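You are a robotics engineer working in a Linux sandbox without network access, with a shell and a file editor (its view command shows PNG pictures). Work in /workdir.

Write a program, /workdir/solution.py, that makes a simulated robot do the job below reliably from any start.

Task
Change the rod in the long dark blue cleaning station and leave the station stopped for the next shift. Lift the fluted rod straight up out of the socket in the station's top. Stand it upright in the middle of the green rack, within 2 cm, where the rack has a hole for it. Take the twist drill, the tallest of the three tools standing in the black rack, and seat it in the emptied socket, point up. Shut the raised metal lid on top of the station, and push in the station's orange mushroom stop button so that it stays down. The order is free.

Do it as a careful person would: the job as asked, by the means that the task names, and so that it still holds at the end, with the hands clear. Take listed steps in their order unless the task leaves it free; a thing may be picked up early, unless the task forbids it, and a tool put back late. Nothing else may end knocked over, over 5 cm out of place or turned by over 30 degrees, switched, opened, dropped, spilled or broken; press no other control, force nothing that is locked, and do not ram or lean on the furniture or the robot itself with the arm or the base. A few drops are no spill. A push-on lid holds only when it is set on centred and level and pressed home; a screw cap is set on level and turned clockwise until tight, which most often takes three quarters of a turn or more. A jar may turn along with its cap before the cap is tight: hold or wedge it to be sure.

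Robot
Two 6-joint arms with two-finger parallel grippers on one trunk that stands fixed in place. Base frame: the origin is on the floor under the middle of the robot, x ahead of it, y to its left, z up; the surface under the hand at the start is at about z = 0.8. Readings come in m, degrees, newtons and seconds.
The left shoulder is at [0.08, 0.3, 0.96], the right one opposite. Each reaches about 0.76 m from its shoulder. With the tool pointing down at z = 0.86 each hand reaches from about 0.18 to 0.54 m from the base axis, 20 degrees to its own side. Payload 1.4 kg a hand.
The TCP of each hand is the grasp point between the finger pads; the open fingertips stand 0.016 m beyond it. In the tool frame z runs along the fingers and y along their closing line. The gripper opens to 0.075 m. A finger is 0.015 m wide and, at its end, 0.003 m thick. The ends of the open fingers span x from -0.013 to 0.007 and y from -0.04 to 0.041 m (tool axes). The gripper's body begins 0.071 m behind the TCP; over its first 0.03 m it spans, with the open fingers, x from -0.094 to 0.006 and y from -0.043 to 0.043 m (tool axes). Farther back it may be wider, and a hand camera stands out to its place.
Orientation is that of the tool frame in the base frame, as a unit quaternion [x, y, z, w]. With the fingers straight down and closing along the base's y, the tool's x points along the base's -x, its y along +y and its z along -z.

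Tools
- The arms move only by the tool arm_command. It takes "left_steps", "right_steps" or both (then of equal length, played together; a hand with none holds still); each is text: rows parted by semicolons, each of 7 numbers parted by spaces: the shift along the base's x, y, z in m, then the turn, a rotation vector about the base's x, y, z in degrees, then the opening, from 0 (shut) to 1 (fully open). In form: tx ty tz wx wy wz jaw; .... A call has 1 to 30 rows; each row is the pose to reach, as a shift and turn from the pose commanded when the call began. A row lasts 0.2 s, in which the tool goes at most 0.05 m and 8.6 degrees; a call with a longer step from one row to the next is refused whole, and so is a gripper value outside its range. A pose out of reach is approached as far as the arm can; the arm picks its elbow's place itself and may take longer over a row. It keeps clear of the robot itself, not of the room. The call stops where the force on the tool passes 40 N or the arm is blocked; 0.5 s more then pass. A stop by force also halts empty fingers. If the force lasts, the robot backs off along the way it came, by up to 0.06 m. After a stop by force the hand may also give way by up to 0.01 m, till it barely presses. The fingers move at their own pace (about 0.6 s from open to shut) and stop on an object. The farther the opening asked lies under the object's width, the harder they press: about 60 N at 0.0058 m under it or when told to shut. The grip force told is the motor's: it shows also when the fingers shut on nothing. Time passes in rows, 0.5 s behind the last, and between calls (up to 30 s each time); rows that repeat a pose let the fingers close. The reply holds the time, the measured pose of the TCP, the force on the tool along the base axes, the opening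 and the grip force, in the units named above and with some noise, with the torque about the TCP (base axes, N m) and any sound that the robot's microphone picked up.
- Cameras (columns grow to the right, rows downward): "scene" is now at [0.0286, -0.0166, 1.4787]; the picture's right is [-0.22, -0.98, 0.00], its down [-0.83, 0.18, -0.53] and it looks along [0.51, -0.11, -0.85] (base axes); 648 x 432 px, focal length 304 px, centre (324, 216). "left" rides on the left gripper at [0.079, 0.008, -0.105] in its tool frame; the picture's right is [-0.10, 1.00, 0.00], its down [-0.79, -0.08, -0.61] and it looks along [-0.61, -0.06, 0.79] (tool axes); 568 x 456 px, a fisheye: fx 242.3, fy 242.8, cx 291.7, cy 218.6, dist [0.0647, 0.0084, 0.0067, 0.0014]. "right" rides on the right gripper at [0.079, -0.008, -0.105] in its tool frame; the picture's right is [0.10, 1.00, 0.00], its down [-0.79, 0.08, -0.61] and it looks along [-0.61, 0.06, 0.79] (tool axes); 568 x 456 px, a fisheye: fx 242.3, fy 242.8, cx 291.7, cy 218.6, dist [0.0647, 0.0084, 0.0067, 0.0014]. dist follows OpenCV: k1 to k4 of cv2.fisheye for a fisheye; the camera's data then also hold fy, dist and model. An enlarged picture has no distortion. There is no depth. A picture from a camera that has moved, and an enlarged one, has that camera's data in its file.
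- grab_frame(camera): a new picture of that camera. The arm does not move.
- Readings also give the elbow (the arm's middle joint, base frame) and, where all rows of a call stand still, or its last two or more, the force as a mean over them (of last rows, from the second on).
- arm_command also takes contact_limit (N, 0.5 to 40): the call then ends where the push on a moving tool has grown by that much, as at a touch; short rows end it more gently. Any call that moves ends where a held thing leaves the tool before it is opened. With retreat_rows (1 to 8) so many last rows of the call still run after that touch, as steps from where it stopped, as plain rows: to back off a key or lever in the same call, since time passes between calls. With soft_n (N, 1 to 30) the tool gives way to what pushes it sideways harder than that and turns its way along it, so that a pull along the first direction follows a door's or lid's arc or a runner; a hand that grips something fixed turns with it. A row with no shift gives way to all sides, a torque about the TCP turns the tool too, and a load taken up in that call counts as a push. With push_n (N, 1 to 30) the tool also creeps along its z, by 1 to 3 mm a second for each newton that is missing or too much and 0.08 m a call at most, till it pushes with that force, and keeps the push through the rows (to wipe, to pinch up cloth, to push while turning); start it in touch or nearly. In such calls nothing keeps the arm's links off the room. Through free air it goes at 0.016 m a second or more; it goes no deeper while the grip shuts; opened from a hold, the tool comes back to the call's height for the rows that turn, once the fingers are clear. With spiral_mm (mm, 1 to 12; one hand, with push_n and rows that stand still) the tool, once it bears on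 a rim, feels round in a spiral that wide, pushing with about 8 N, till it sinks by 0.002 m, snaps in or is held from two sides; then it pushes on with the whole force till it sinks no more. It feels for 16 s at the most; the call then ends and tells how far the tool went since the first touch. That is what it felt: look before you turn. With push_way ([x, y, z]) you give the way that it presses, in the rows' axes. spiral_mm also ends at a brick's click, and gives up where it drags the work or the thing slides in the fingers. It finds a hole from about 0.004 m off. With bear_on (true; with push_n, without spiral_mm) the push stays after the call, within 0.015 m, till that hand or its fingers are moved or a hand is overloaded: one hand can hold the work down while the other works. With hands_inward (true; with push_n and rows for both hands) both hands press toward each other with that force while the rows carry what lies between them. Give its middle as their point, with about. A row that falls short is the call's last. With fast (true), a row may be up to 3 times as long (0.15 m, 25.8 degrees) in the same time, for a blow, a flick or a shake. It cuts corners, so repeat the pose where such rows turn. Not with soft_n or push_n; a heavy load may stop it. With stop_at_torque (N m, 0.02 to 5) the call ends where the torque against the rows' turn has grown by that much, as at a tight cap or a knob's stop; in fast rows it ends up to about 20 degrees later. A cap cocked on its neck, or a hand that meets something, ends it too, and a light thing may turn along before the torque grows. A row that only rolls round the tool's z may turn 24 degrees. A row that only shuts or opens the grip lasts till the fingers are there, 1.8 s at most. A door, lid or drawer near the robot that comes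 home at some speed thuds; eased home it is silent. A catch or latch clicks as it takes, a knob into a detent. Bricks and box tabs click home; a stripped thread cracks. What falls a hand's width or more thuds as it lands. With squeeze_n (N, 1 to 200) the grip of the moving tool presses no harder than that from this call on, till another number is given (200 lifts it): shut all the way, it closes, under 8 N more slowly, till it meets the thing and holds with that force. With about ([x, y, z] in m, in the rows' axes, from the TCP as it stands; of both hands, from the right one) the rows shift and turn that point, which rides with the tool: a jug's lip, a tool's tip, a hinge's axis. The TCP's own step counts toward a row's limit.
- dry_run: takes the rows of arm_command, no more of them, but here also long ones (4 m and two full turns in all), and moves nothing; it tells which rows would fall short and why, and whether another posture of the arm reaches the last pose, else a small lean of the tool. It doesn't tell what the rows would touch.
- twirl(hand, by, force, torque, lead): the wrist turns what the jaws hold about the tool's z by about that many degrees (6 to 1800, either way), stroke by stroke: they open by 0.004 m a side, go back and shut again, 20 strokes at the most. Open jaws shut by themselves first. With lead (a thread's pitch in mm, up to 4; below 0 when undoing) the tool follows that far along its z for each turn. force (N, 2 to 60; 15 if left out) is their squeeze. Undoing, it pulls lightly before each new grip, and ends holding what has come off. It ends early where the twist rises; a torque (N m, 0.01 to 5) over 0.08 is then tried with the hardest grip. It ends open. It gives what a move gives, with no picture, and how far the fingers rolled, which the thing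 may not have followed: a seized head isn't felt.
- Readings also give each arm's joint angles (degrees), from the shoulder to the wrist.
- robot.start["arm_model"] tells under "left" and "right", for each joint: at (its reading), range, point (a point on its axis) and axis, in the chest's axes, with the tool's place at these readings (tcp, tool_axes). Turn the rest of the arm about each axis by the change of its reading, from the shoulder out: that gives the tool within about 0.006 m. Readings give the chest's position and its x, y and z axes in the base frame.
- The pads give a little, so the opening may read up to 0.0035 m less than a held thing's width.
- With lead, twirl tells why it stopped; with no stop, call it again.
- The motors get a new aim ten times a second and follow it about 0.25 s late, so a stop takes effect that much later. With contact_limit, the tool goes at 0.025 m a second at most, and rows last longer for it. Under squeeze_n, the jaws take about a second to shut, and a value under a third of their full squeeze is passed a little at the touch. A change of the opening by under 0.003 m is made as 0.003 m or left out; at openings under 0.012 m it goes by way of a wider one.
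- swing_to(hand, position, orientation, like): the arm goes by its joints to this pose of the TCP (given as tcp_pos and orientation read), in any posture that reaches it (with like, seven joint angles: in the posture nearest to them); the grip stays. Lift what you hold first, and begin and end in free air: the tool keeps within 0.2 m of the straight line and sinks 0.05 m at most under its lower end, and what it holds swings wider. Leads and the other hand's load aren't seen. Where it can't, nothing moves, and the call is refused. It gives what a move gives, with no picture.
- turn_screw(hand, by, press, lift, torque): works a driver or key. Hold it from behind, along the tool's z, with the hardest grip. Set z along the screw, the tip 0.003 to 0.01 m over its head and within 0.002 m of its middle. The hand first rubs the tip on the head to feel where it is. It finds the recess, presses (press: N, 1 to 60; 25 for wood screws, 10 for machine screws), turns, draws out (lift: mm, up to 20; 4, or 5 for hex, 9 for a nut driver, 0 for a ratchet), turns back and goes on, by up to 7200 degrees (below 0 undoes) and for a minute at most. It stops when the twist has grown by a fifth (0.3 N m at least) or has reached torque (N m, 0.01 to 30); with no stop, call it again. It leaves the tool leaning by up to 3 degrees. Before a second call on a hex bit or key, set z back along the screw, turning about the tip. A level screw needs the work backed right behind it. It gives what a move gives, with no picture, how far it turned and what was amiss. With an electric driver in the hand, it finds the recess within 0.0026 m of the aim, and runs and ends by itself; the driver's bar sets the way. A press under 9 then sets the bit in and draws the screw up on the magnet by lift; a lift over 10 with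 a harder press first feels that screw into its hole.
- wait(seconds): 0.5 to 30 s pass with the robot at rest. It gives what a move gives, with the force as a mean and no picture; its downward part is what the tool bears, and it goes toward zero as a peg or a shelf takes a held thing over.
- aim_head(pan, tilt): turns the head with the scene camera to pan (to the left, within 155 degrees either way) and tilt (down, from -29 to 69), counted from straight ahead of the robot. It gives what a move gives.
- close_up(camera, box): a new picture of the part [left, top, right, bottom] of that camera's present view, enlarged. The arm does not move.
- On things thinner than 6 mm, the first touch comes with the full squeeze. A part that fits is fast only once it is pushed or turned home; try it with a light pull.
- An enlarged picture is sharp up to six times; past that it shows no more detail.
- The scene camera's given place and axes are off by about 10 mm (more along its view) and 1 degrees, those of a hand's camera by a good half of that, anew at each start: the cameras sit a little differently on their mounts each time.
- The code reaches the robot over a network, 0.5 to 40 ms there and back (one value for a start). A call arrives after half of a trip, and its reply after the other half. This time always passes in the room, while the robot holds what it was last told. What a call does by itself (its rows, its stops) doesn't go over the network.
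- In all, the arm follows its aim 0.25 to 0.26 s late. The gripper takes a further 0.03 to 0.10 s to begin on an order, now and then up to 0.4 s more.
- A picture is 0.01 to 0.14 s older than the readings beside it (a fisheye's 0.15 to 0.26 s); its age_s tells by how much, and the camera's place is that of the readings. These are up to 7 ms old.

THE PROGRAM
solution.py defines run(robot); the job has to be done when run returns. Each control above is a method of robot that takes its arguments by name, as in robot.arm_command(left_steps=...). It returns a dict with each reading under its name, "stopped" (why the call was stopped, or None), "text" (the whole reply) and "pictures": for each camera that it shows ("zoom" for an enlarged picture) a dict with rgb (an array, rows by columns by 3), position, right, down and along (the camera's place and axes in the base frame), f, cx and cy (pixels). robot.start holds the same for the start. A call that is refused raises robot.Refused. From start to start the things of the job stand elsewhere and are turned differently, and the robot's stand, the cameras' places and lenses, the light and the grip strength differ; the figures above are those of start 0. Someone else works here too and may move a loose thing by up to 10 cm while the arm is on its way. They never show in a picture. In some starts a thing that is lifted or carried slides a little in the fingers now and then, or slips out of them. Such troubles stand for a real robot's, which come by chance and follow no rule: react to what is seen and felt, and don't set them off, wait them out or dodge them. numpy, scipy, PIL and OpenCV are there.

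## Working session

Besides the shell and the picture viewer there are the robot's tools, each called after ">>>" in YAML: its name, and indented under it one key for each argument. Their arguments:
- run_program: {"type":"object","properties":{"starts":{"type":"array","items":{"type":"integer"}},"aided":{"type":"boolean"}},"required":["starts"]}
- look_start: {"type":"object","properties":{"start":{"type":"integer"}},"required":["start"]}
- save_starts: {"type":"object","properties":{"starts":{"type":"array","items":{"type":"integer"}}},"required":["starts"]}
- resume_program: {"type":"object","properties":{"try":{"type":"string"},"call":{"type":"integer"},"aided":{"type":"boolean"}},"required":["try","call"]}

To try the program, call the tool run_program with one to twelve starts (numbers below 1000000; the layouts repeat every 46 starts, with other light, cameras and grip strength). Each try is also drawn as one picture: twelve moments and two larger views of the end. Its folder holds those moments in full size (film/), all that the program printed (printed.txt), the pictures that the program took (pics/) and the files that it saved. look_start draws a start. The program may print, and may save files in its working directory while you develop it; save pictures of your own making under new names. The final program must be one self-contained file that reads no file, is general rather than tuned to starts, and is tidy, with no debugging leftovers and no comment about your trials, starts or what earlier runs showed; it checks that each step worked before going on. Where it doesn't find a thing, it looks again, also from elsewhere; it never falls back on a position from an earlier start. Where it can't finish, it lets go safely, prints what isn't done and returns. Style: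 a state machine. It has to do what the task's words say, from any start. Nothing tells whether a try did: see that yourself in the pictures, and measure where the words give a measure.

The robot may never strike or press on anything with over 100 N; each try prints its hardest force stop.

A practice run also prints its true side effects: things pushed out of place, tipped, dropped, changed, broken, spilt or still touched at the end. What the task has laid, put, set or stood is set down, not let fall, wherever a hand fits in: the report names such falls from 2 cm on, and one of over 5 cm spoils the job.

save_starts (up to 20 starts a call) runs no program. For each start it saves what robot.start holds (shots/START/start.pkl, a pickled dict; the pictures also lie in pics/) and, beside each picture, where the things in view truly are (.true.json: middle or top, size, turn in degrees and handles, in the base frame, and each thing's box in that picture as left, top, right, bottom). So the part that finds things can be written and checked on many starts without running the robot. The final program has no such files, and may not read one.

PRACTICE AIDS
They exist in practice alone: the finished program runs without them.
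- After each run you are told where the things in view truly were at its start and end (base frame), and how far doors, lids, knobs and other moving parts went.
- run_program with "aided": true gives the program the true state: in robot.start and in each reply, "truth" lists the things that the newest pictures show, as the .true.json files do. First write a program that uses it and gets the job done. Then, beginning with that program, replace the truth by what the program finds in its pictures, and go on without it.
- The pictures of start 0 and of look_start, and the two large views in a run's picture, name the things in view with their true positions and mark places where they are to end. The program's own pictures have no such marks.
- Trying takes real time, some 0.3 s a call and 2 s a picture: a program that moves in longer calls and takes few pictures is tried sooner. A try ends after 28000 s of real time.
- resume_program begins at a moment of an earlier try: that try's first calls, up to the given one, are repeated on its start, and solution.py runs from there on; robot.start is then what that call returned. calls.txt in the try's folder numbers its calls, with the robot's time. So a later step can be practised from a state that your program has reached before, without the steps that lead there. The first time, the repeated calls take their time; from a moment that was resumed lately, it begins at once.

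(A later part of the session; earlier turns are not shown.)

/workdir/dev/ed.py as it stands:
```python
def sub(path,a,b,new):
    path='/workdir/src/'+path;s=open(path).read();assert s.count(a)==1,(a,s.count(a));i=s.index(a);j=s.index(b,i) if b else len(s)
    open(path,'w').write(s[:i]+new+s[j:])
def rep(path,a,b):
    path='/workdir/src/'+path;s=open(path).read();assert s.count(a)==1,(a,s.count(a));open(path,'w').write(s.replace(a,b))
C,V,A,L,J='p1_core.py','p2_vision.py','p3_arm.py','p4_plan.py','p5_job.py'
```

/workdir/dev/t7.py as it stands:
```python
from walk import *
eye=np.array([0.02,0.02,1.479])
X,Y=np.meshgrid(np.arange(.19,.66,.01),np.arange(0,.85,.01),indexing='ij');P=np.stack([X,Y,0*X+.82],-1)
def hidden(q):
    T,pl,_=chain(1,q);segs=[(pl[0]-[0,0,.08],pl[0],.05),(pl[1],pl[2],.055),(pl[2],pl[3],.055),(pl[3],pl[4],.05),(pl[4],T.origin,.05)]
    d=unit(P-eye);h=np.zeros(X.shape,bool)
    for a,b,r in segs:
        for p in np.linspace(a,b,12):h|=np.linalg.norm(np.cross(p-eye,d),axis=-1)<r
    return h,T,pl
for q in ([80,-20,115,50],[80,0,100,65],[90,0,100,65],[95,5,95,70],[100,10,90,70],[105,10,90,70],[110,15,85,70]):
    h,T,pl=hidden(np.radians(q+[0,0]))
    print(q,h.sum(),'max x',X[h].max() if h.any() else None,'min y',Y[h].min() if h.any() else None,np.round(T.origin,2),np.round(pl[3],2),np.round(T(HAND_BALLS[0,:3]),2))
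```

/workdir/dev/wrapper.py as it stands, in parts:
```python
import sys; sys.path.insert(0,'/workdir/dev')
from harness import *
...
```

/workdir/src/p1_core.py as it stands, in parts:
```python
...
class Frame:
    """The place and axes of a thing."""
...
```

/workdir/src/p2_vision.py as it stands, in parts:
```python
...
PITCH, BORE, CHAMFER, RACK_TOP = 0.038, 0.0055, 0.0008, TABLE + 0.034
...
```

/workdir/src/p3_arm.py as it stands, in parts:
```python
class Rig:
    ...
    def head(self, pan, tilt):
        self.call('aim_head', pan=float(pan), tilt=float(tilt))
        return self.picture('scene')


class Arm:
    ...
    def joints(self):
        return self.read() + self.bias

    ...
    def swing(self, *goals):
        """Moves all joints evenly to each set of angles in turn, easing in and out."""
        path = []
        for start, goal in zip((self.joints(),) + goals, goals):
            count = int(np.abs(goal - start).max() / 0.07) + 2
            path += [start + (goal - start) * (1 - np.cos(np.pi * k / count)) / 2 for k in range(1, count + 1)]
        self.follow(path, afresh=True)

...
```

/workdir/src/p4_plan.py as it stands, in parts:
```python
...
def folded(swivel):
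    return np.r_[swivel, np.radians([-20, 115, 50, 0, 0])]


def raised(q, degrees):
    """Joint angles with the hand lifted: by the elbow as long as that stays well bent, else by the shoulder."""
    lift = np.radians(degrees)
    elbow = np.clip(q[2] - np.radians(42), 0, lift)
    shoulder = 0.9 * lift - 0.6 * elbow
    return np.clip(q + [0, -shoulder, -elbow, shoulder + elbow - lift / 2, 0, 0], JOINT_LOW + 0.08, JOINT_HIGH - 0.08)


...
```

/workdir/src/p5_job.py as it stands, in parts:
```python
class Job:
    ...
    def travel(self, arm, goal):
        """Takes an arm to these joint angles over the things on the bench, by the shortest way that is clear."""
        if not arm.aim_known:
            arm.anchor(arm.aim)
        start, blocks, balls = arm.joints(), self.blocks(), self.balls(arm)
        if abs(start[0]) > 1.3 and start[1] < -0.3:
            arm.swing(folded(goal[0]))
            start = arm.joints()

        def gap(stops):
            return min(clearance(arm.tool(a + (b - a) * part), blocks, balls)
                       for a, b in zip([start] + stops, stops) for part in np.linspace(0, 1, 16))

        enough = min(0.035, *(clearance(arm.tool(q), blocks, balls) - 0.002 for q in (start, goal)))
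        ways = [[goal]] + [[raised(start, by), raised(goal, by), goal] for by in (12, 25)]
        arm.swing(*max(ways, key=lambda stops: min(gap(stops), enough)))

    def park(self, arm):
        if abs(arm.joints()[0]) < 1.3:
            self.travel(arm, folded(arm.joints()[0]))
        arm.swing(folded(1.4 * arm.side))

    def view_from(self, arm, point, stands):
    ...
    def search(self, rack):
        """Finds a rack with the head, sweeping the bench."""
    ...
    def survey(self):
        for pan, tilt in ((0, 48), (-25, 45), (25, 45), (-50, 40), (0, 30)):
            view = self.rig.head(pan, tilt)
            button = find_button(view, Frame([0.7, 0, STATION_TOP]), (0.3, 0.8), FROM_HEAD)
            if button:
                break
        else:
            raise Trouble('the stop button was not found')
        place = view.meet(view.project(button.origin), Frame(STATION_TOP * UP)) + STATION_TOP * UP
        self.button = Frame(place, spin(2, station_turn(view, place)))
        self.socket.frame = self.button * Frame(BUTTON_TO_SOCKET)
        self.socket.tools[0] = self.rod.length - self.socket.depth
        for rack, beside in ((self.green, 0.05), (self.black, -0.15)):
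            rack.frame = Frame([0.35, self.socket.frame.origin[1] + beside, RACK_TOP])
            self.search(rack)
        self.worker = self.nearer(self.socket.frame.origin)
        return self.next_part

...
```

```bash
cd /workdir; cat src/p3_arm.py; cd dev; python3 t7.py
```

```text
class Rig:
    """The robot with its latest readings, what it has heard, and its head camera."""

    def __init__(self, robot):
        self.robot = robot
        self.readings = dict(robot.start)
        self.sounds = []

    def call(self, name, **arguments):
        try:
            reply = getattr(self.robot, name)(**arguments)
        except self.robot.Refused as refusal:
            raise Trouble(f'{name} was refused: {refusal}') from refusal
        self.readings.update(reply)
        self.sounds += [line for line in reply['text'].splitlines() if line.startswith('heard')]
        return reply

    def heard(self, sound):
        return any(sound in line for line in self.sounds)

    def picture(self, camera, box=None):
        if box is None:
            return View(self.call('grab_frame', camera=camera)['pictures'][camera])
        return View(self.call('close_up', camera=camera, box=box)['pictures']['zoom'])

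    def head(self, pan, tilt):
        self.call('aim_head', pan=float(pan), tilt=float(tilt))
        return self.picture('scene')


class Arm:
    """One arm with its camera. Poses are true ones, as far as the camera has told the errors of the readings."""

    def __init__(self, rig, name):
        self.rig, self.name = rig, name
        self.side = 1 if name == 'left' else -1
        self.signs = np.array([-self.side, 1, 1, 1, -self.side, -self.side])
        self.bias = np.zeros(6)
        self.mount = np.zeros(3)
        self.evidence = []
        self.aim, self.aim_known = self.read(), False
        self.way = np.zeros(6)
        self.reserve = 0.0
        self.load, self.bearer = 0.0, np.zeros(3)
        self.opening = FULL_OPENING
        self.lens = View(rig.robot.start['pictures'][name]).carried(self.tool().inverse())

    def read(self):
        """The motors' angles, sharpened by the finer reading of the TCP."""
        told = np.array(self.rig.readings[self.name + '_joint angles'])[[0, 1, 3, 4, 5, 6]]
        q = np.radians(told - [0, 0, 0, 0, 90, 0]) * self.signs
        tcp = chain(self.side, q)[0].origin
        shifts = jacobian(self.side, q, tcp)[:3]
        miss = self.rig.readings[self.name + '_tcp_pos'] - tcp
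        return q + shifts.T @ np.linalg.solve(shifts @ shifts.T + 0.01 * np.eye(3), miss)

    def joints(self):
        return self.read() + self.bias

    def tool(self, q=None):
        return chain(self.side, self.joints() if q is None else q)[0]

    def width(self):
        return self.rig.readings[self.name + '_grip_width']

    def look(self, points=None, least=95):
        """A picture from the hand, enlarged round the points if there are any."""
        tool = self.tool() * Frame(self.mount)
        box = None if points is None else self.lens.carried(tool).box(points, least)
        return self.rig.picture(self.name, box).carried(tool * self.tool(self.read()).inverse())

    def would_see(self, tool, points):
        lens = self.lens.carried(tool * Frame(self.mount))
        return lens.shows(lens.project(points)).all()

    def find_camera(self):
        """Looks at the open fingertips against the ceiling, to tell where the camera really sits."""
        shades = []
        for swivel, wrist in ((40, -15), (40, -27), (30, -5), (50, -35), (20, -20), (45, -8)):
            self.swing(np.radians([swivel * self.side, -20, 100, wrist, 0, 0]))
            tool = self.tool()
            view = self.look(tool(FINGERTIPS * [1, 1.7, 1]))
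            bright = cv2.GaussianBlur(view.rgb.max(-1), (0, 0), 0.7)
            shades.append(bright / np.percentile(bright[:len(bright) // 2], 25))
            if len(shades) < 2:
                continue
            tips = find_fingertips(np.maximum(*shades[-2:]), view.project(tool(FINGERTIPS.mean(0)))[0])
            if tips is not None:
                fit = least_squares(lambda shift: (view.project(tool(FINGERTIPS - shift)) - tips).ravel(), np.zeros(3))
                if np.abs(fit.fun).max() < 4 and np.linalg.norm(fit.x) < 0.045:
                    self.mount = fit.x
                    return
        raise Trouble(f'the {self.name} fingertips were not made out')

    def learn(self, frame, height):
        """Works a level thing of known height, just seen, into the joints' errors; gives its frame anew."""
        seen = self.tool().inverse() * frame
        moves = jacobian(self.side, self.joints(), frame.origin)[[4, 3, 2]] * [[1], [-1], [1]]
        misses = np.r_[-frame.up[:2], height - frame.origin[2]] + moves @ self.bias
        self.evidence.append(np.c_[moves, misses] / [[0.008], [0.008], [0.002]])
        rows = np.vstack(self.evidence + [np.c_[np.diag(1 / np.radians([1, 1, 1, 2, 2, 2])), np.zeros(6)]])
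        self.bias = np.linalg.lstsq(rows[:, :6], rows[:, 6], rcond=None)[0]
        seen = self.tool() * seen
        return Frame(seen.origin, align(frame.up, seen.up) @ frame.axes)

    def play(self, aims, **options):
        """Sends these motor aims as rows, split where a step is too long. Tells why it stopped, if it did."""
        rows, aims = [], [np.clip(aim, JOINT_LOW, JOINT_HIGH) for aim in aims]
        for last, aim in zip([self.aim] + aims, aims):
            for parts in itertools.count(1):
                steps = [last + (aim - last) * k / parts for k in range(parts + 1)]
                hops = [self.tool(a).inverse() * self.tool(b) for a, b in zip(steps, steps[1:])]
                if all(np.linalg.norm(h.origin) < 0.045 and np.linalg.norm(rotvec(h.axes)) < 0.14 for h in hops):
                    break
            rows += steps[1:]
        for first in range(0, len(rows), 30):
            start, batch = self.tool(self.aim), rows[first:first + 30]
            table = [[*(tool.origin - start.origin), *np.degrees(rotvec(tool.axes @ start.axes.T)),
                      self.opening / FULL_OPENING] for tool in map(self.tool, batch)]
            text = '; '.join(' '.join(f'{value:.6f}' for value in row) for row in table)
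            stopped = self.rig.call('arm_command', **{self.name + '_steps': text}, **options)['stopped']
            if stopped:
                self.aim, self.aim_known, self.way, self.load = self.read(), False, np.zeros(6), 0.0
                spare = solve(self.side, self.tool(self.aim))[1]
                if 'force' in stopped and spare < UNUSED_REACH:
                    self.reserve = max(self.reserve, spare)
                return stopped
            self.aim = batch[-1]
        self.aim_known &= np.abs(self.aim - self.read()).max() < 0.15
        return None

    def move(self, aims):
        stopped = self.play(aims + aims[-1:])
        if stopped:
            raise Trouble(f'the {self.name} arm was stopped: {stopped}')

    def friction(self, q):
        return FRICTION + FRICTION_BY_REACH * np.linalg.norm((self.tool(q).origin - SHOULDER * [1, self.side, 1])[:2])

    def lead(self, q):
        """How far the motors' aim must lie ahead of the joints, for their friction and for the load."""
        give = jacobian(self.side, q, self.tool(q)(self.bearer))[2] / STIFFNESS
        return self.way * self.friction(q) + self.load * give

    def follow(self, path, afresh=False):
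        """Takes the joints along a path.

        What the motors now lag beyond their lead is kept up on short moves, and dropped if the move starts afresh.
        """
        at, aims = self.joints(), []
        lag = 0 if afresh else np.clip(self.aim - self.read() - self.lead(at), -0.035, 0.035)
        for q in path:
            moving = np.abs(q - at) > 0.001
            self.way = np.where(moving, np.sign(q - at), self.way)
            at = np.where(moving, q, at)
            aims.append(at - self.bias + lag + self.lead(at))
        self.move(aims)

    def bear(self, load, bearer=np.zeros(3), rows=3):
        """Makes a point of the tool bear so many newtons, or press down if under zero. Tells of a stop."""
        before = self.lead(self.joints())
        self.load, self.bearer = load, bearer
        change = self.lead(self.joints()) - before
        return self.play([self.aim + change * k / rows for k in range(1, rows + 1)])

    def dip(self):
        """The turn of the shoulder joint that lowers the TCP by one unit."""
        return np.eye(6)[1] / -jacobian(self.side, self.joints(), self.tool().origin)[2, 1]

    def lower(self, depth, sway=0.0):
        """Goes on down from a fine position by the shoulder joint alone; then the wrist sways so far to each side."""
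        steps = [(0.5, 0), (1, 0)] + [(1, side) for side in (0.5, 1, 0.3, -0.4, -1, -0.4, 0) if sway]
        self.move([self.aim + self.dip() * depth * part + np.eye(6)[4] * sway * side for part, side in steps])

    def approach(self, aim):
        """Draws back from a motor aim and comes down to it, so that friction and play act alike each time."""
        q, dip = self.joints(), self.dip()
        back = -APPROACH * RUN_UP
        back = back + dip * (jacobian(self.side, q, self.tool().origin)[2] @ back)
        slack, above = 2 * APPROACH * self.friction(q), aim - 0.01 * dip
        self.way = APPROACH
        self.move([above - slack * (dip != 0), above + back - slack, above + back - slack, above, (above + aim) / 2, aim])

    def steer(self, held, goal, gain=1.0):
        """Brings a held frame nearer to the goal's place and, as far as the arm allows, its up to the goal's."""
        q = self.joints()
        foot = self.tool() * held
        weights = np.array([1, 1, 1, 0.03, 0.03])
        miss = np.r_[goal.origin - foot.origin, np.cross(foot.up, goal.up)[:2]] * weights
        moves = jacobian(self.side, q, foot.origin)[:5] * weights[:, None]
        effort = np.diag([0.02, 0.02, 0.02, 0.015, 0.015, 0.03])
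        change = lsq_linear(np.vstack([moves, effort]), np.r_[gain * miss, np.zeros(6)], method='bvls',
                            bounds=(JOINT_LOW - self.aim, JOINT_HIGH - self.aim)).x
        self.approach(self.aim + change + (APPROACH - self.way) * self.friction(q))

    def spare(self, tool):
        """How much farther than to a pose the arm could stretch without being stopped by its own friction."""
        return solve(self.side, tool)[1] - self.reserve

    def leeway(self, tool):
        """Degrees left to a joint's limit at a pose, or the like measure of what is left to the arm's full stretch."""
        q, spare = solve(self.side, tool)
        left = np.r_[np.delete(q - self.bias - JOINT_LOW, 2), JOINT_HIGH - q + self.bias]
        return min(np.degrees(left.min()), 600 * (spare - self.reserve))

    def reach(self, tool):
        if self.leeway(tool) < -6:
            raise Trouble(f'the {self.name} arm cannot reach {np.round(tool.origin, 3)}')
        return np.clip(solve(self.side, tool)[0], JOINT_LOW + self.bias, JOINT_HIGH + self.bias)

    def drawn_in(self, tool):
        """A pose brought so much nearer to the shoulder as the arm's length asks."""
        for _ in range(2):
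            short = max(UNUSED_REACH - self.spare(tool), 0)
            tool = tool.shifted(-short * level(bearing(self.side, tool.origin)))
        return tool

    def lifted(self, rise):
        return self.drawn_in(self.tool().shifted(rise * UP))

    def line(self, goal, step=0.02):
        """Moves the tool along a straight line."""
        start = self.tool()
        hop = start.inverse() * goal
        change = np.r_[hop.origin, rotvec(hop.axes)]
        count = int(max(np.linalg.norm(change[:3]) / step, np.linalg.norm(change[3:]) / 0.09)) + 1
        self.follow([self.reach(start.moved(change * k / count)) for k in range(1, count + 1)])

    def arrive(self, goal, step=0.02):
        """Moves along a straight line, and makes up for what the soft joints fall short."""
        for _ in range(3):
            self.line(goal, step)
            if np.linalg.norm(self.tool().origin - goal.origin) < 0.005:
                break

    def swing(self, *goals):
        """Moves all joints evenly to each set of angles in turn, easing in and out."""
        path = []
        for start, goal in zip((self.joints(),) + goals, goals):
            count = int(np.abs(goal - start).max() / 0.07) + 2
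            path += [start + (goal - start) * (1 - np.cos(np.pi * k / count)) / 2 for k in range(1, count + 1)]
        self.follow(path, afresh=True)

    def grip(self, opening):
        self.opening = opening
        self.play([self.aim] * 5)

    def shut_slowly(self):
        """Shuts the fingers so softly that they do not flick a thing away, and then grips hard."""
        self.opening = 0.0
        self.play([self.aim] * 10, squeeze_n=6)
        self.play([self.aim] * 3, squeeze_n=200)

    def anchor(self, q):
        """Swings to these motor angles by the robot's own planner, which makes the aim known exactly."""
        tool = self.tool(q)
        told = np.degrees(q * self.signs) + [0, 0, 0, 0, 90, 0]
        self.rig.call('swing_to', hand=self.name, position=tool.origin.tolist(),
                      orientation=Rotation.from_matrix(tool.axes).as_quat().tolist(),
                      like=np.insert(told, 2, 0.0).tolist())
        self.aim, self.aim_known, self.way = q.copy(), True, np.zeros(6)
[80, -20, 115, 50] 247 max x 0.2800000000000001 min y 0.45 [0.11 0.58 1.02] [0.09 0.48 1.25] [0.09 0.44 1.07]
[80, 0, 100, 65] 187 max x 0.2800000000000001 min y 0.53 [0.11 0.59 1.  ] [0.11 0.57 1.24] [0.09 0.48 1.08]
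[90, 0, 100, 65] 161 max x 0.2700000000000001 min y 0.55 [0.06 0.59 1.  ] [0.06 0.57 1.24] [0.06 0.48 1.08]
[95, 5, 95, 70] 100 max x 0.25000000000000006 min y 0.59 [0.03 0.59 1.  ] [0.03 0.59 1.24] [0.04 0.49 1.09]
[100, 10, 90, 70] 40 max x 0.22000000000000003 min y 0.67 [0.01 0.61 0.99] [0.   0.61 1.24] [0.02 0.51 1.09]
[105, 10, 90, 70] 20 max x 0.2 min y 0.72 [-0.02  0.61  0.99] [-0.02  0.61  1.24] [0.   0.51 1.09]
[110, 15, 85, 70] 0 max x None min y None [-0.06  0.62  0.99] [-0.06  0.62  1.23] [-0.02  0.52  1.08]
```

```bash
cd /workdir; cat src/p1_core.py; ls runs | tail -30; ls runs/035_start206 runs/035_start206/film
```

```text
"""Changes the rod in the cleaning station, shuts its lid and presses its stop button."""
import collections
import contextlib
import copy
import dataclasses
import itertools

import cv2
import numpy as np
from scipy import ndimage
from scipy.optimize import least_squares, lsq_linear
from scipy.spatial.transform import Rotation

UP = np.array([0.0, 0.0, 1.0])
TABLE = 0.8

# The arm: shoulder, link lengths, joint ranges, stiffness (N m / rad) and friction as an angle,
# which at the shoulder grows with each metre of reach.
SHOULDER = np.array([0.06, 0.3, 0.96])
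SHOULDER_OUT, UPPER_ARM, WRIST = 0.02, 0.264, 0.0738
FOREARM = np.array([-0.06, 0.0, 0.245])
HAND = np.array([0.044, 0.0, 0.1665])
JOINT_LOW = np.radians([-148, -88, 25, -88, -88, -118])
JOINT_HIGH = np.radians([148, 118, 175, 88, 88, 118])
STIFFNESS = np.array([80.0, 80.0, 80.0, 10.0, 10.0, 10.0])
FRICTION = np.radians([0.2, 0.0, 0.5, 0.5, 0.2, 0.25])
FRICTION_BY_REACH = np.radians([0.0, 1.4, 0.0, 0.0, 0.0, 0.0])
FULL_OPENING = 0.075

# The reach left unused where there is a choice, since a straight arm's friction reads as a great force.
UNUSED_REACH = 0.007

# The way from which each joint comes to a fine position, and how far it draws back to do so.
APPROACH = np.array([1, 1, -1, 1, 1, 1])
RUN_UP = np.radians([0.6, 0.0, 0.7, 0.7, 0.7, 0.7])


class Trouble(Exception):
    """A step did not work out."""


def unit(v):
    return v / np.linalg.norm(v, axis=-1, keepdims=True)


def turn(rotvec):
    return Rotation.from_rotvec(rotvec).as_matrix()


def rotvec(matrix):
    return Rotation.from_matrix(matrix).as_rotvec()


def spin(axis, angle):
    """The rotation about the x, y or z axis (0, 1, 2)."""
    i, j = (axis + 1) % 3, (axis + 2) % 3
    matrix = np.eye(3)
    matrix[i, i] = matrix[j, j] = np.cos(angle)
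    matrix[j, i] = np.sin(angle)
    matrix[i, j] = -matrix[j, i]
    return matrix


def align(a, b):
    """The shortest rotation that takes direction a to direction b."""
    axis = np.cross(a, b)
    size = np.linalg.norm(axis)
    return turn(axis * np.arctan2(size, a @ b) / max(size, 1e-12))


def facing(heading, pitch):
    """Tool axes for fingers that point along a heading, pitched below level (degrees)."""
    return spin(2, np.radians(heading)) @ spin(1, np.radians(90 + pitch))


def level(heading):
    return np.array([np.cos(np.radians(heading)), np.sin(np.radians(heading)), 0.0])


class Frame:
    """The place and axes of a thing."""

    def __init__(self, origin, axes=None):
        self.origin = np.array(origin, float)
        self.axes = np.eye(3) if axes is None else axes

    def __call__(self, local):
        return self.origin + np.asarray(local, float) @ self.axes.T

    def __mul__(self, other):
        return Frame(self(other.origin), self.axes @ other.axes)

    def local(self, points):
        return (np.asarray(points, float) - self.origin) @ self.axes

    def inverse(self):
        return Frame(self.local(np.zeros(3)), self.axes.T)

    def moved(self, change):
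        """This frame shifted and turned along its own axes."""
        return self * Frame(change[:3], turn(change[3:]))

    def shifted(self, shift):
        return Frame(self.origin + shift, self.axes)

    @property
    def up(self):
        return self.axes[:, 2]


def bearing(side, point):
    """The heading from a shoulder to a point."""
    return np.degrees(np.arctan2(point[1] - SHOULDER[1] * side, point[0] - SHOULDER[0]))


def chain(side, q):
    """The tool's frame, and each joint's place and axis at these joint angles."""
    base = spin(2, q[0])
    first = SHOULDER * [1, side, 1]
    shoulder = first + base[:, 0] * SHOULDER_OUT
    elbow = shoulder + (base @ spin(1, q[1]))[:, 2] * UPPER_ARM
    wrist = elbow + base @ spin(1, q[1] + q[2]) @ FOREARM
    link = base @ spin(1, q[1] + q[2] + q[3])
    hand = wrist + link[:, 2] * WRIST
    axes = link @ spin(0, q[4]) @ spin(2, q[5])
    places = np.array([first, shoulder, elbow, wrist, hand, hand])
    hinges = np.array([UP, base[:, 1], base[:, 1], base[:, 1], link[:, 0], axes[:, 2]])
    return Frame(hand + axes @ HAND, axes), places, hinges


def jacobian(side, q, point):
    _, places, hinges = chain(side, q)
    return np.vstack([np.cross(hinges, point - places).T, hinges.T])


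def solve(side, tool):
    """The joint angles that come nearest to a tool pose, and how much farther the arm could stretch."""
    hand = tool(-HAND) - SHOULDER * [1, side, 1]
    swivel = np.arctan2(hand[1], hand[0])
    local = spin(2, -swivel) @ tool.axes
    pitch = (np.arctan2(local[0, 2], local[2, 2]) + np.pi / 2) % (2 * np.pi) - np.pi / 2
    out = np.hypot(hand[0], hand[1]) - SHOULDER_OUT - WRIST * np.sin(pitch)
    rise = hand[2] - WRIST * np.cos(pitch)
    fore, crank = np.linalg.norm(FOREARM), np.arctan2(FOREARM[0], FOREARM[2])
    longest = np.linalg.norm(UPPER_ARM * UP + spin(1, JOINT_LOW[2]) @ FOREARM)
    span = min(np.hypot(out, rise), longest)
    bend = np.arccos(max((span ** 2 - UPPER_ARM ** 2 - fore ** 2) / (2 * UPPER_ARM * fore), -1))
    lean = np.arctan2(out, rise) - np.arctan2(fore * np.sin(bend), UPPER_ARM + fore * np.cos(bend))
    q = [swivel, lean, bend - crank, pitch - lean - bend + crank,
         -np.arcsin(local[1, 2]), np.arctan2(local[1, 0], local[1, 1])]
    return np.array(q), longest - np.hypot(out, rise)


class View:
    """A picture with the place and the lens of the camera that took it."""

    def __init__(self, picture):
        self.rgb = picture['rgb'].astype(np.float32)
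        axes = np.array([picture['right'], picture['down'], picture['along']]).T
        self.camera = Frame(picture['position'], Rotation.from_matrix(axes).as_matrix())
        self.focal = np.array([picture['f'], picture.get('fy', picture['f'])])
        self.centre = np.array([picture['cx'], picture['cy']]) - 0.5
        self.bulge = np.array(picture['dist']) if picture.get('model') == 'fisheye' else None
        self.size = np.array(self.rgb.shape[1::-1])

    def bent(self, angle):
        return angle * np.polyval(np.r_[self.bulge[::-1], 1.0], angle ** 2)

    def project(self, points):
        local = self.camera.local(points)
        if self.bulge is None:
            return local[..., :2] / np.maximum(local[..., 2:], 1e-6) * self.focal + self.centre
        off = np.linalg.norm(local[..., :2], axis=-1, keepdims=True) + 1e-12
        angle = np.minimum(np.arctan2(off, local[..., 2:]), 1.5)
        return local[..., :2] * self.bent(angle) / off * self.focal + self.centre

    def rays(self, pixels):
        flat = (np.asarray(pixels, float) - self.centre) / self.focal
        off = np.linalg.norm(flat, axis=-1, keepdims=True) + 1e-12
        if self.bulge is None:
            angle = np.arctan(off)
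        else:
            table = np.linspace(0, 1.5, 600)
            angle = np.interp(off, self.bent(table), table)
        return np.concatenate([flat / off * np.sin(angle), np.cos(angle)], -1) @ self.camera.axes.T

    def meet(self, pixels, frame):
        """Where the rays of these pixels meet a frame's x-y plane, in that frame."""
        rays, eye = self.rays(pixels) @ frame.axes, frame.local(self.camera.origin)
        return eye - rays * eye[2] / rays[..., 2:]

    def carried(self, motion):
        """The same picture, with the camera's place moved."""
        other = copy.copy(self)
        other.camera = motion * self.camera
        return other

    def box(self, points, least):
        """A square of the picture round these points, at least so many pixels wide."""
        pixels = self.project(points).reshape(-1, 2)
        low, high = np.clip(pixels.min(0), 0, self.size), np.clip(pixels.max(0), 0, self.size)
        half = np.minimum(max(least, (high - low).max()), self.size) / 2
        middle = np.clip((low + high) / 2, half, self.size - half)
        return [int(v) for v in np.r_[middle - half, middle + half]]

    def shows(self, pixels, border=2):
        inside = ((pixels > border) & (pixels < self.size - 1 - border)).all(-1)
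        if self.bulge is not None:
            inside &= np.linalg.norm((pixels - self.centre) / self.focal, axis=-1) < 1.15
        return inside

    def sample(self, pixels):
        pixels = pixels.astype(np.float32)
        return cv2.remap(self.rgb, pixels[..., 0], pixels[..., 1], cv2.INTER_LINEAR,
                         borderMode=cv2.BORDER_REPLICATE)
032_start33
032_start4
033_start104
033_start117
033_start26
033_start37
033_start38
033_start39
033_start40
033_start41
033_start42
033_start43
033_start44
033_start45
034_start25
034_start29
034_start37
034_start75
035_start200
035_start201
035_start202
035_start203
035_start204
035_start205
035_start206
035_start207
035_start208
035_start209
035_start210
035_start211
runs/035_start206:
calls.txt
dbg.txt
film
film.png
log.pkl
pics
printed.txt
prog.py
solution.py

runs/035_start206/film:
00_0s.png
01_12s.png
02_24s.png
03_28s.png
04_31s.png
05_34s.png
06_37s.png
07_40s.png
08_44s.png
09_48s.png
10_52s.png
11_53s.png
```

View /workdir/runs/035_start206/film.png

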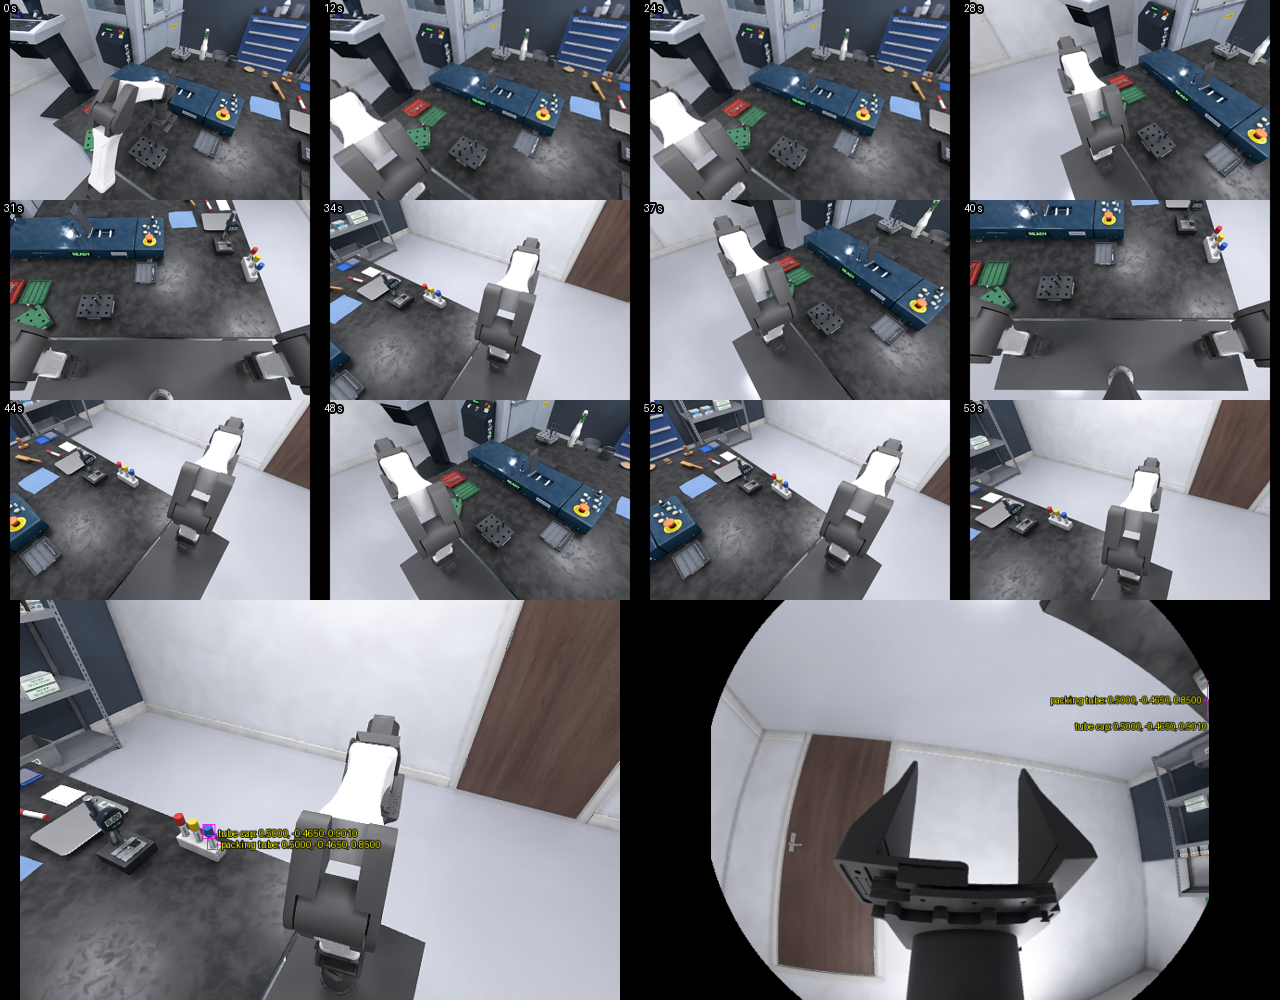

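```bash
cd /workdir; cp -r src old/src_ctx9; cd dev; cat > /tmp/e1.py <<'E'
import sys;sys.path.insert(0,'/workdir/dev')
from ed import *
rep(L,'''def raised(q, degrees):''','''def parked(side):
    """The joint angles at which an arm hides nothing of the bench from the head."""
    return np.radians([105 * side, 10, 90, 70, 0, 0])


def is_parked(arm):
    return np.abs(arm.joints() - parked(arm.side)).max() < 0.2


def raised(q, degrees):''')
rep(J,'''        start, blocks, balls = arm.joints(), self.blocks(), self.balls(arm)
        if abs(start[0]) > 1.3 and start[1] < -0.3:
            arm.swing(folded(goal[0]))
            start = arm.joints()
''','''        if is_parked(arm):
            arm.swing(folded(goal[0]))
        start, blocks, balls = arm.joints(), self.blocks(), self.balls(arm)
''')
rep(J,'''        if abs(arm.joints()[0]) < 1.3:
            self.travel(arm, folded(arm.joints()[0]))
        arm.swing(folded(1.4 * arm.side))
''','''        if not is_parked(arm):
            self.travel(arm, folded(arm.joints()[0]))
            arm.swing(parked(arm.side))
''')
rep(J,'''            arm.swing(folded(1.4 * arm.side))
''','''            arm.swing(folded(0.7 * arm.side), parked(arm.side))
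''')
rep(J,'''            rack.frame = Frame([0.35, self.socket.frame.origin[1] + beside, RACK_TOP])
            self.search(rack)
''','''            rack.frame = Frame([0.35, self.socket.frame.origin[1] + beside, RACK_TOP])
        for rack in (self.green, self.black):
            self.search(rack)
''')
E
python3 /tmp/e1.py; cat wrapper.py; cp wrapper.py ../solution.py; cat short.sh
```

```text
import sys; sys.path.insert(0,'/workdir/dev')
from harness import *
import traceback, builtins
P=module()
def run(robot):
    robot=Logger(robot);out=open('dbg.txt','w');src=source()
    extra=open('/workdir/dev/inject.py').read() if os.path.exists('/workdir/dev/inject.py') else ''
    exec(extra,P.__dict__);open('prog.py','w').write(src+'\n\n'+extra)
    def pr(*a):
        builtins.print(len(robot.log),*a,file=out,flush=True)
        if not str(a[0]).startswith('DBG'):builtins.print(*a)
    P.print=pr
    try: P.run(robot)
    except Exception as e: traceback.print_exc(file=out);out.flush();print('EXC',repr(e))
    finally: robot.save()
#!/bin/bash
# short.sh run : the states and troubles of a try
grep -E "DBG (state|INJ|fetch|pinch|lay|ways)|^[0-9]+ [a-zA-Z_]+:|Not done|Error|Traceback" /workdir/runs/$1/dbg.txt | awk '$1>=75 || !/^[0-9]/' | sed 's/DBG //; s/state //' | cut -c1-${2:-60} | tr '\n' ';' | sed 's/;/; /g'; echo
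```

>>> run_program:
  starts: [206,22,12,42,204]
  aided: true

```text
start 206: the program ran to its end; ended at 272 s after 200 calls; force stops 0; side effects: none; picture: runs/036_start206/film.png
truly, at the start (base frame, m): fluted ball-nose rod middle [0.742, 0.461, 0.906], turned 0.0 degrees; finished rod rack middle [0.251, 0.564, 0.817], turned 44.0 degrees; carbide drill middle [0.327, 0.281, 0.852], turned 141.0 degrees; demagnetiser lid middle [0.764, 0.41, 0.946], turned to 105.0 degrees (shut 0.0, open 105.0); station emergency stop middle [0.696, 0.063, 0.899], slid to 0.0 (shut 0.0, open 0.006); short end mill middle [0.365, 0.281, 0.844], turned -125.0 degrees; incoming rod rack middle [0.327, 0.3, 0.817], turned 0.0 degrees; short end mill middle [0.289, 0.319, 0.844], turned 47.0 degrees; tube cap middle [0.5, -0.465, 0.901], turned 0.0 degrees; packing tube middle [0.5, -0.465, 0.85], turned 0.0 degrees; tube cap middle [0.55, -0.465, 0.901], turned 0.0 degrees; packing tube middle [0.55, -0.465, 0.85], turned 0.0 degrees; tube stand middle [0.55, -0.465, 0.82], turned 0.0 degrees; tube cap middle [0.6, -0.465, 0.901], turned 0.0 degrees; packing tube middle [0.6, -0.465, 0.85], turned 0.0 degrees; grey rod tray middle [0.535, 0.08, 0.808], turned 0.0 degrees
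truly, at the end (base frame, m): fluted ball-nose rod middle [0.25, 0.564, 0.858], turned 34.0 degrees; finished rod rack middle [0.251, 0.564, 0.817], turned 44.0 degrees; carbide drill middle [0.742, 0.461, 0.901], turned 116.0 degrees; station rod socket top [0.742, 0.461, 0.856], turned 0.0 degrees; demagnetiser lid middle [0.764, 0.327, 0.874], turned to -0.0 degrees (shut 0.0, open 105.0); station emergency stop middle [0.696, 0.063, 0.893], slid to 0.006 (shut 0.0, open 0.006); short end mill middle [0.305, 0.563, 0.844], turned 44.0 degrees
truly, parts that move: demagnetiser lid turns from 0 (shut) to 105 (open) degrees: 105 at the start, -0 to 105 on the way, -0 at the end; station emergency stop slides from 0 (shut) to 6 (open) mm: 0 at the start, 0 to 6 on the way, 6 at the end; gauge lifting lever slides from 0 (shut) to 22 (open) mm: -0 at the start, -0 to -0 on the way, -0 at the end; stop button slides from 0 (shut) to 4 (open) mm: -0 at the start, -0 to -0 on the way, -0 at the end; blow button slides from 0 (shut) to 4 (open) mm: -0 at the start, -0 to -0 on the way, -0 at the end; reset button slides from 0 (shut) to 4 (open) mm: -0 at the start, -0 to -0 on the way, -0 at the end; demag button slides from 0 (shut) to 4 (open) mm: -0 at the start, -0 to -0 on the way, -0 at the end; station power selector turns from 0 (shut) to 60 (open) degrees: 60 at the start, 60 to 60 on the way, 60 at the end

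start 22: the program ran to its end; ended at 264 s after 196 calls; force stops 0; side effects: none; picture: runs/036_start22/film.png
truly, at the start (base frame, m): fluted ball-nose rod middle [0.742, 0.461, 0.906], turned 0.0 degrees; finished rod rack middle [0.251, 0.564, 0.817], turned 44.0 degrees; carbide drill middle [0.327, 0.281, 0.852], turned 141.0 degrees; demagnetiser lid middle [0.764, 0.41, 0.946], turned to 105.0 degrees (shut 0.0, open 105.0); station emergency stop middle [0.696, 0.063, 0.899], slid to 0.0 (shut 0.0, open 0.006); short end mill middle [0.365, 0.281, 0.844], turned -125.0 degrees; incoming rod rack middle [0.327, 0.3, 0.817], turned 0.0 degrees; short end mill middle [0.289, 0.319, 0.844], turned 47.0 degrees; tube cap middle [0.5, -0.465, 0.901], turned 0.0 degrees; packing tube middle [0.5, -0.465, 0.85], turned 0.0 degrees; tube cap middle [0.55, -0.465, 0.901], turned 0.0 degrees; packing tube middle [0.55, -0.465, 0.85], turned 0.0 degrees; tube stand middle [0.55, -0.465, 0.82], turned 0.0 degrees; tube cap middle [0.6, -0.465, 0.901], turned 0.0 degrees; packing tube middle [0.6, -0.465, 0.85], turned 0.0 degrees; grey rod tray middle [0.535, 0.08, 0.808], turned 0.0 degrees
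truly, at the end (base frame, m): fluted ball-nose rod middle [0.25, 0.564, 0.858], turned 20.0 degrees; finished rod rack middle [0.251, 0.564, 0.817], turned 44.0 degrees; carbide drill middle [0.742, 0.461, 0.901], turned 117.0 degrees; station rod socket top [0.742, 0.461, 0.856], turned 0.0 degrees; demagnetiser lid middle [0.764, 0.327, 0.874], turned to -0.0 degrees (shut 0.0, open 105.0); station emergency stop middle [0.696, 0.063, 0.893], slid to 0.006 (shut 0.0, open 0.006); short end mill middle [0.305, 0.563, 0.844], turned 44.0 degrees
truly, parts that move: demagnetiser lid turns from 0 (shut) to 105 (open) degrees: 105 at the start, -0 to 105 on the way, -0 at the end; station emergency stop slides from 0 (shut) to 6 (open) mm: 0 at the start, 0 to 6 on the way, 6 at the end; gauge lifting lever slides from 0 (shut) to 22 (open) mm: -0 at the start, -0 to -0 on the way, -0 at the end; stop button slides from 0 (shut) to 4 (open) mm: -0 at the start, -0 to -0 on the way, -0 at the end; blow button slides from 0 (shut) to 4 (open) mm: -0 at the start, -0 to -0 on the way, -0 at the end; reset button slides from 0 (shut) to 4 (open) mm: -0 at the start, -0 to -0 on the way, -0 at the end; demag button slides from 0 (shut) to 4 (open) mm: -0 at the start, -0 to -0 on the way, -0 at the end; station power selector turns from 0 (shut) to 60 (open) degrees: 60 at the start, 60 to 60 on the way, 60 at the end

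start 12: the program ran to its end; ended at 268 s after 196 calls; force stops 0; side effects: none; picture: runs/036_start12/film.png
truly, at the start (base frame, m): fluted ball-nose rod middle [0.742, -0.139, 0.906], turned 0.0 degrees; finished rod rack middle [0.274, -0.101, 0.817], turned 97.0 degrees; carbide drill middle [0.371, -0.313, 0.852], turned 143.0 degrees; station rod socket top [0.742, -0.139, 0.856], turned 0.0 degrees; demagnetiser lid middle [0.764, -0.19, 0.946], turned to 105.0 degrees (shut 0.0, open 105.0); station emergency stop middle [0.696, -0.537, 0.899], slid to 0.0 (shut 0.0, open 0.006); short end mill middle [0.409, -0.312, 0.844], turned -124.0 degrees; incoming rod rack middle [0.37, -0.294, 0.817], turned 2.0 degrees; short end mill middle [0.332, -0.277, 0.844], turned 49.0 degrees; red rod tray middle [0.455, 0.16, 0.808], turned 0.0 degrees; thick end mill middle [0.455, 0.148, 0.81], turned -90.0 degrees; grey rod tray middle [0.535, -0.52, 0.808], turned 0.0 degrees; short end mill middle [0.307, -0.059, 0.844], turned 97.0 degrees; green rod tray middle [0.455, 0.02, 0.808], turned 0.0 degrees; carbide rod blank middle [0.535, -0.558, 0.809], turned -90.0 degrees
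truly, at the end (base frame, m): fluted ball-nose rod middle [0.275, -0.098, 0.858], turned 65.0 degrees; finished rod rack middle [0.276, -0.098, 0.817], turned 96.0 degrees; carbide drill middle [0.742, -0.139, 0.901], turned 118.0 degrees; station rod socket top [0.742, -0.139, 0.856], turned 0.0 degrees; demagnetiser lid middle [0.764, -0.273, 0.874], turned to -0.0 degrees (shut 0.0, open 105.0); station emergency stop middle [0.696, -0.537, 0.893], slid to 0.006 (shut 0.0, open 0.006)
truly, parts that move: demagnetiser lid turns from 0 (shut) to 105 (open) degrees: 105 at the start, -0 to 105 on the way, -0 at the end; station emergency stop slides from 0 (shut) to 6 (open) mm: 0 at the start, 0 to 6 on the way, 6 at the end; station power selector turns from 0 (shut) to 60 (open) degrees: 60 at the start, 60 to 60 on the way, 60 at the end; stop button slides from 0 (shut) to 4 (open) mm: -0 at the start, -0 to -0 on the way, -0 at the end; blow button slides from 0 (shut) to 4 (open) mm: -0 at the start, -0 to -0 on the way, -0 at the end; demag button slides from 0 (shut) to 4 (open) mm: -0 at the start, -0 to -0 on the way, -0 at the end; reset button slides from 0 (shut) to 4 (open) mm: -0 at the start, -0 to -0 on the way, -0 at the end; gauge lifting lever slides from 0 (shut) to 22 (open) mm: -0 at the start, -0 to -0 on the way, -0 at the end

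start 42: the program ran to its end; ended at 323 s after 251 calls; force stops 0; side effects: none; picture: runs/036_start42/film.png
truly, at the start (base frame, m): fluted ball-nose rod middle [0.742, -0.139, 0.906], turned 0.0 degrees; finished rod rack middle [0.258, -0.105, 0.817], turned 61.0 degrees; carbide drill middle [0.347, -0.319, 0.852], turned 141.0 degrees; station rod socket top [0.742, -0.139, 0.856], turned 0.0 degrees; demagnetiser lid middle [0.764, -0.19, 0.946], turned to 105.0 degrees (shut 0.0, open 105.0); station emergency stop middle [0.696, -0.537, 0.899], slid to 0.0 (shut 0.0, open 0.006); short end mill middle [0.385, -0.319, 0.844], turned -125.0 degrees; incoming rod rack middle [0.347, -0.3, 0.817], turned 0.0 degrees; short end mill middle [0.309, -0.281, 0.844], turned 47.0 degrees; red rod tray middle [0.432, 0.16, 0.808], turned 0.0 degrees; thick end mill middle [0.432, 0.148, 0.81], turned -90.0 degrees; short end mill middle [0.31, -0.09, 0.844], turned 61.0 degrees; grey rod tray middle [0.535, -0.52, 0.808], turned 0.0 degrees; green rod tray middle [0.432, 0.02, 0.808], turned 0.0 degrees; carbide rod blank middle [0.535, -0.558, 0.809], turned -90.0 degrees; stop button middle [0.757, -0.511, 0.882], slid to -0.0 (shut 0.0, open 0.004)
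truly, at the end (base frame, m): fluted ball-nose rod middle [0.258, -0.105, 0.858], turned 76.0 degrees; finished rod rack middle [0.258, -0.105, 0.817], turned 61.0 degrees; carbide drill middle [0.742, -0.139, 0.901], turned 118.0 degrees; station rod socket top [0.742, -0.139, 0.856], turned 0.0 degrees; demagnetiser lid middle [0.764, -0.273, 0.874], turned to -0.0 degrees (shut 0.0, open 105.0); station emergency stop middle [0.696, -0.537, 0.893], slid to 0.006 (shut 0.0, open 0.006)
truly, parts that move: demagnetiser lid turns from 0 (shut) to 105 (open) degrees: 105 at the start, -0 to 105 on the way, -0 at the end; station emergency stop slides from 0 (shut) to 6 (open) mm: 0 at the start, 0 to 6 on the way, 6 at the end; stop button slides from 0 (shut) to 4 (open) mm: -0 at the start, -0 to -0 on the way, -0 at the end; station power selector turns from 0 (shut) to 60 (open) degrees: 60 at the start, 60 to 60 on the way, 60 at the end; gauge lifting lever slides from 0 (shut) to 22 (open) mm: -0 at the start, -0 to -0 on the way, -0 at the end; blow button slides from 0 (shut) to 4 (open) mm: -0 at the start, -0 to -0 on the way, -0 at the end; demag button slides from 0 (shut) to 4 (open) mm: -0 at the start, -0 to -0 on the way, -0 at the end; reset button slides from 0 (shut) to 4 (open) mm: -0 at the start, -0 to -0 on the way, -0 at the end

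start 204: the program ran to its end; ended at 295 s after 206 calls; force stops 1, the hardest at 40 N; side effects: none; picture: runs/036_start204/film.png
truly, at the start (base frame, m): fluted ball-nose rod middle [0.742, 0.361, 0.906], turned 0.0 degrees; finished rod rack middle [0.349, 0.541, 0.817], turned -39.0 degrees; carbide drill middle [0.45, 0.256, 0.852], turned 141.0 degrees; station rod socket top [0.742, 0.361, 0.856], turned 0.0 degrees; demagnetiser lid middle [0.764, 0.31, 0.946], turned to 105.0 degrees (shut 0.0, open 105.0); station emergency stop middle [0.696, -0.037, 0.899], slid to 0.0 (shut 0.0, open 0.006); short end mill middle [0.412, 0.294, 0.844], turned 47.0 degrees; incoming rod rack middle [0.45, 0.275, 0.817], turned 0.0 degrees; short end mill middle [0.488, 0.256, 0.844], turned -125.0 degrees; short end mill middle [0.355, 0.488, 0.844], turned -39.0 degrees; tube cap middle [0.5, -0.565, 0.901], turned 0.0 degrees; packing tube middle [0.5, -0.565, 0.85], turned 0.0 degrees; carbide rod blank middle [0.535, -0.058, 0.809], turned -90.0 degrees; tube cap middle [0.55, -0.565, 0.901], turned 0.0 degrees; packing tube middle [0.55, -0.565, 0.85], turned 0.0 degrees; tube stand middle [0.55, -0.565, 0.82], turned 0.0 degrees
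truly, at the end (base frame, m): fluted ball-nose rod middle [0.351, 0.542, 0.858], turned 19.0 degrees; finished rod rack middle [0.351, 0.542, 0.817], turned -39.0 degrees; carbide drill middle [0.743, 0.361, 0.901], turned 75.0 degrees; station rod socket top [0.742, 0.361, 0.856], turned 0.0 degrees; demagnetiser lid middle [0.764, 0.227, 0.874], turned to -0.0 degrees (shut 0.0, open 105.0); station emergency stop middle [0.696, -0.037, 0.893], slid to 0.006 (shut 0.0, open 0.006); short end mill middle [0.356, 0.489, 0.844], turned -39.0 degrees
truly, parts that move: demagnetiser lid turns from 0 (shut) to 105 (open) degrees: 105 at the start, -0 to 105 on the way, -0 at the end; station emergency stop slides from 0 (shut) to 6 (open) mm: 0 at the start, 0 to 6 on the way, 6 at the end; gauge lifting lever slides from 0 (shut) to 22 (open) mm: -0 at the start, -0 to -0 on the way, -0 at the end; blow button slides from 0 (shut) to 4 (open) mm: -0 at the start, -0 to -0 on the way, -0 at the end; stop button slides from 0 (shut) to 4 (open) mm: -0 at the start, -0 to -0 on the way, -0 at the end; station power selector turns from 0 (shut) to 60 (open) degrees: 60 at the start, 60 to 60 on the way, 60 at the end; demag button slides from 0 (shut) to 4 (open) mm: -0 at the start, -0 to -0 on the way, -0 at the end; reset button slides from 0 (shut) to 4 (open) mm: -0 at the start, -0 to -0 on the way, -0 at the end
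```

```bash
cd /workdir; for s in 206 22 12 42 204; do echo == $s; cat runs/036_start$s/printed.txt | head; done; dev/short.sh 036_start42; grep -n -i "stop" runs/036_start204/calls.txt | head; grep -E "force|cap" runs/036_start204/dbg.txt
```

```text
== 206
== 22
== 12
== 42
== 204
88 set_piece; 170 find_piece; 174 next_part; 174 choose_drill; 189 take_piece; 203 set_piece; 244 find_piece; 248 next_part; 248 finish; 
38 DBG cap before 0.03160000000000005 30
42 DBG force 8 ['heard: click'] [0.0045 0.0001 0.0306]
45 DBG cap after 0.025200000000000035
```

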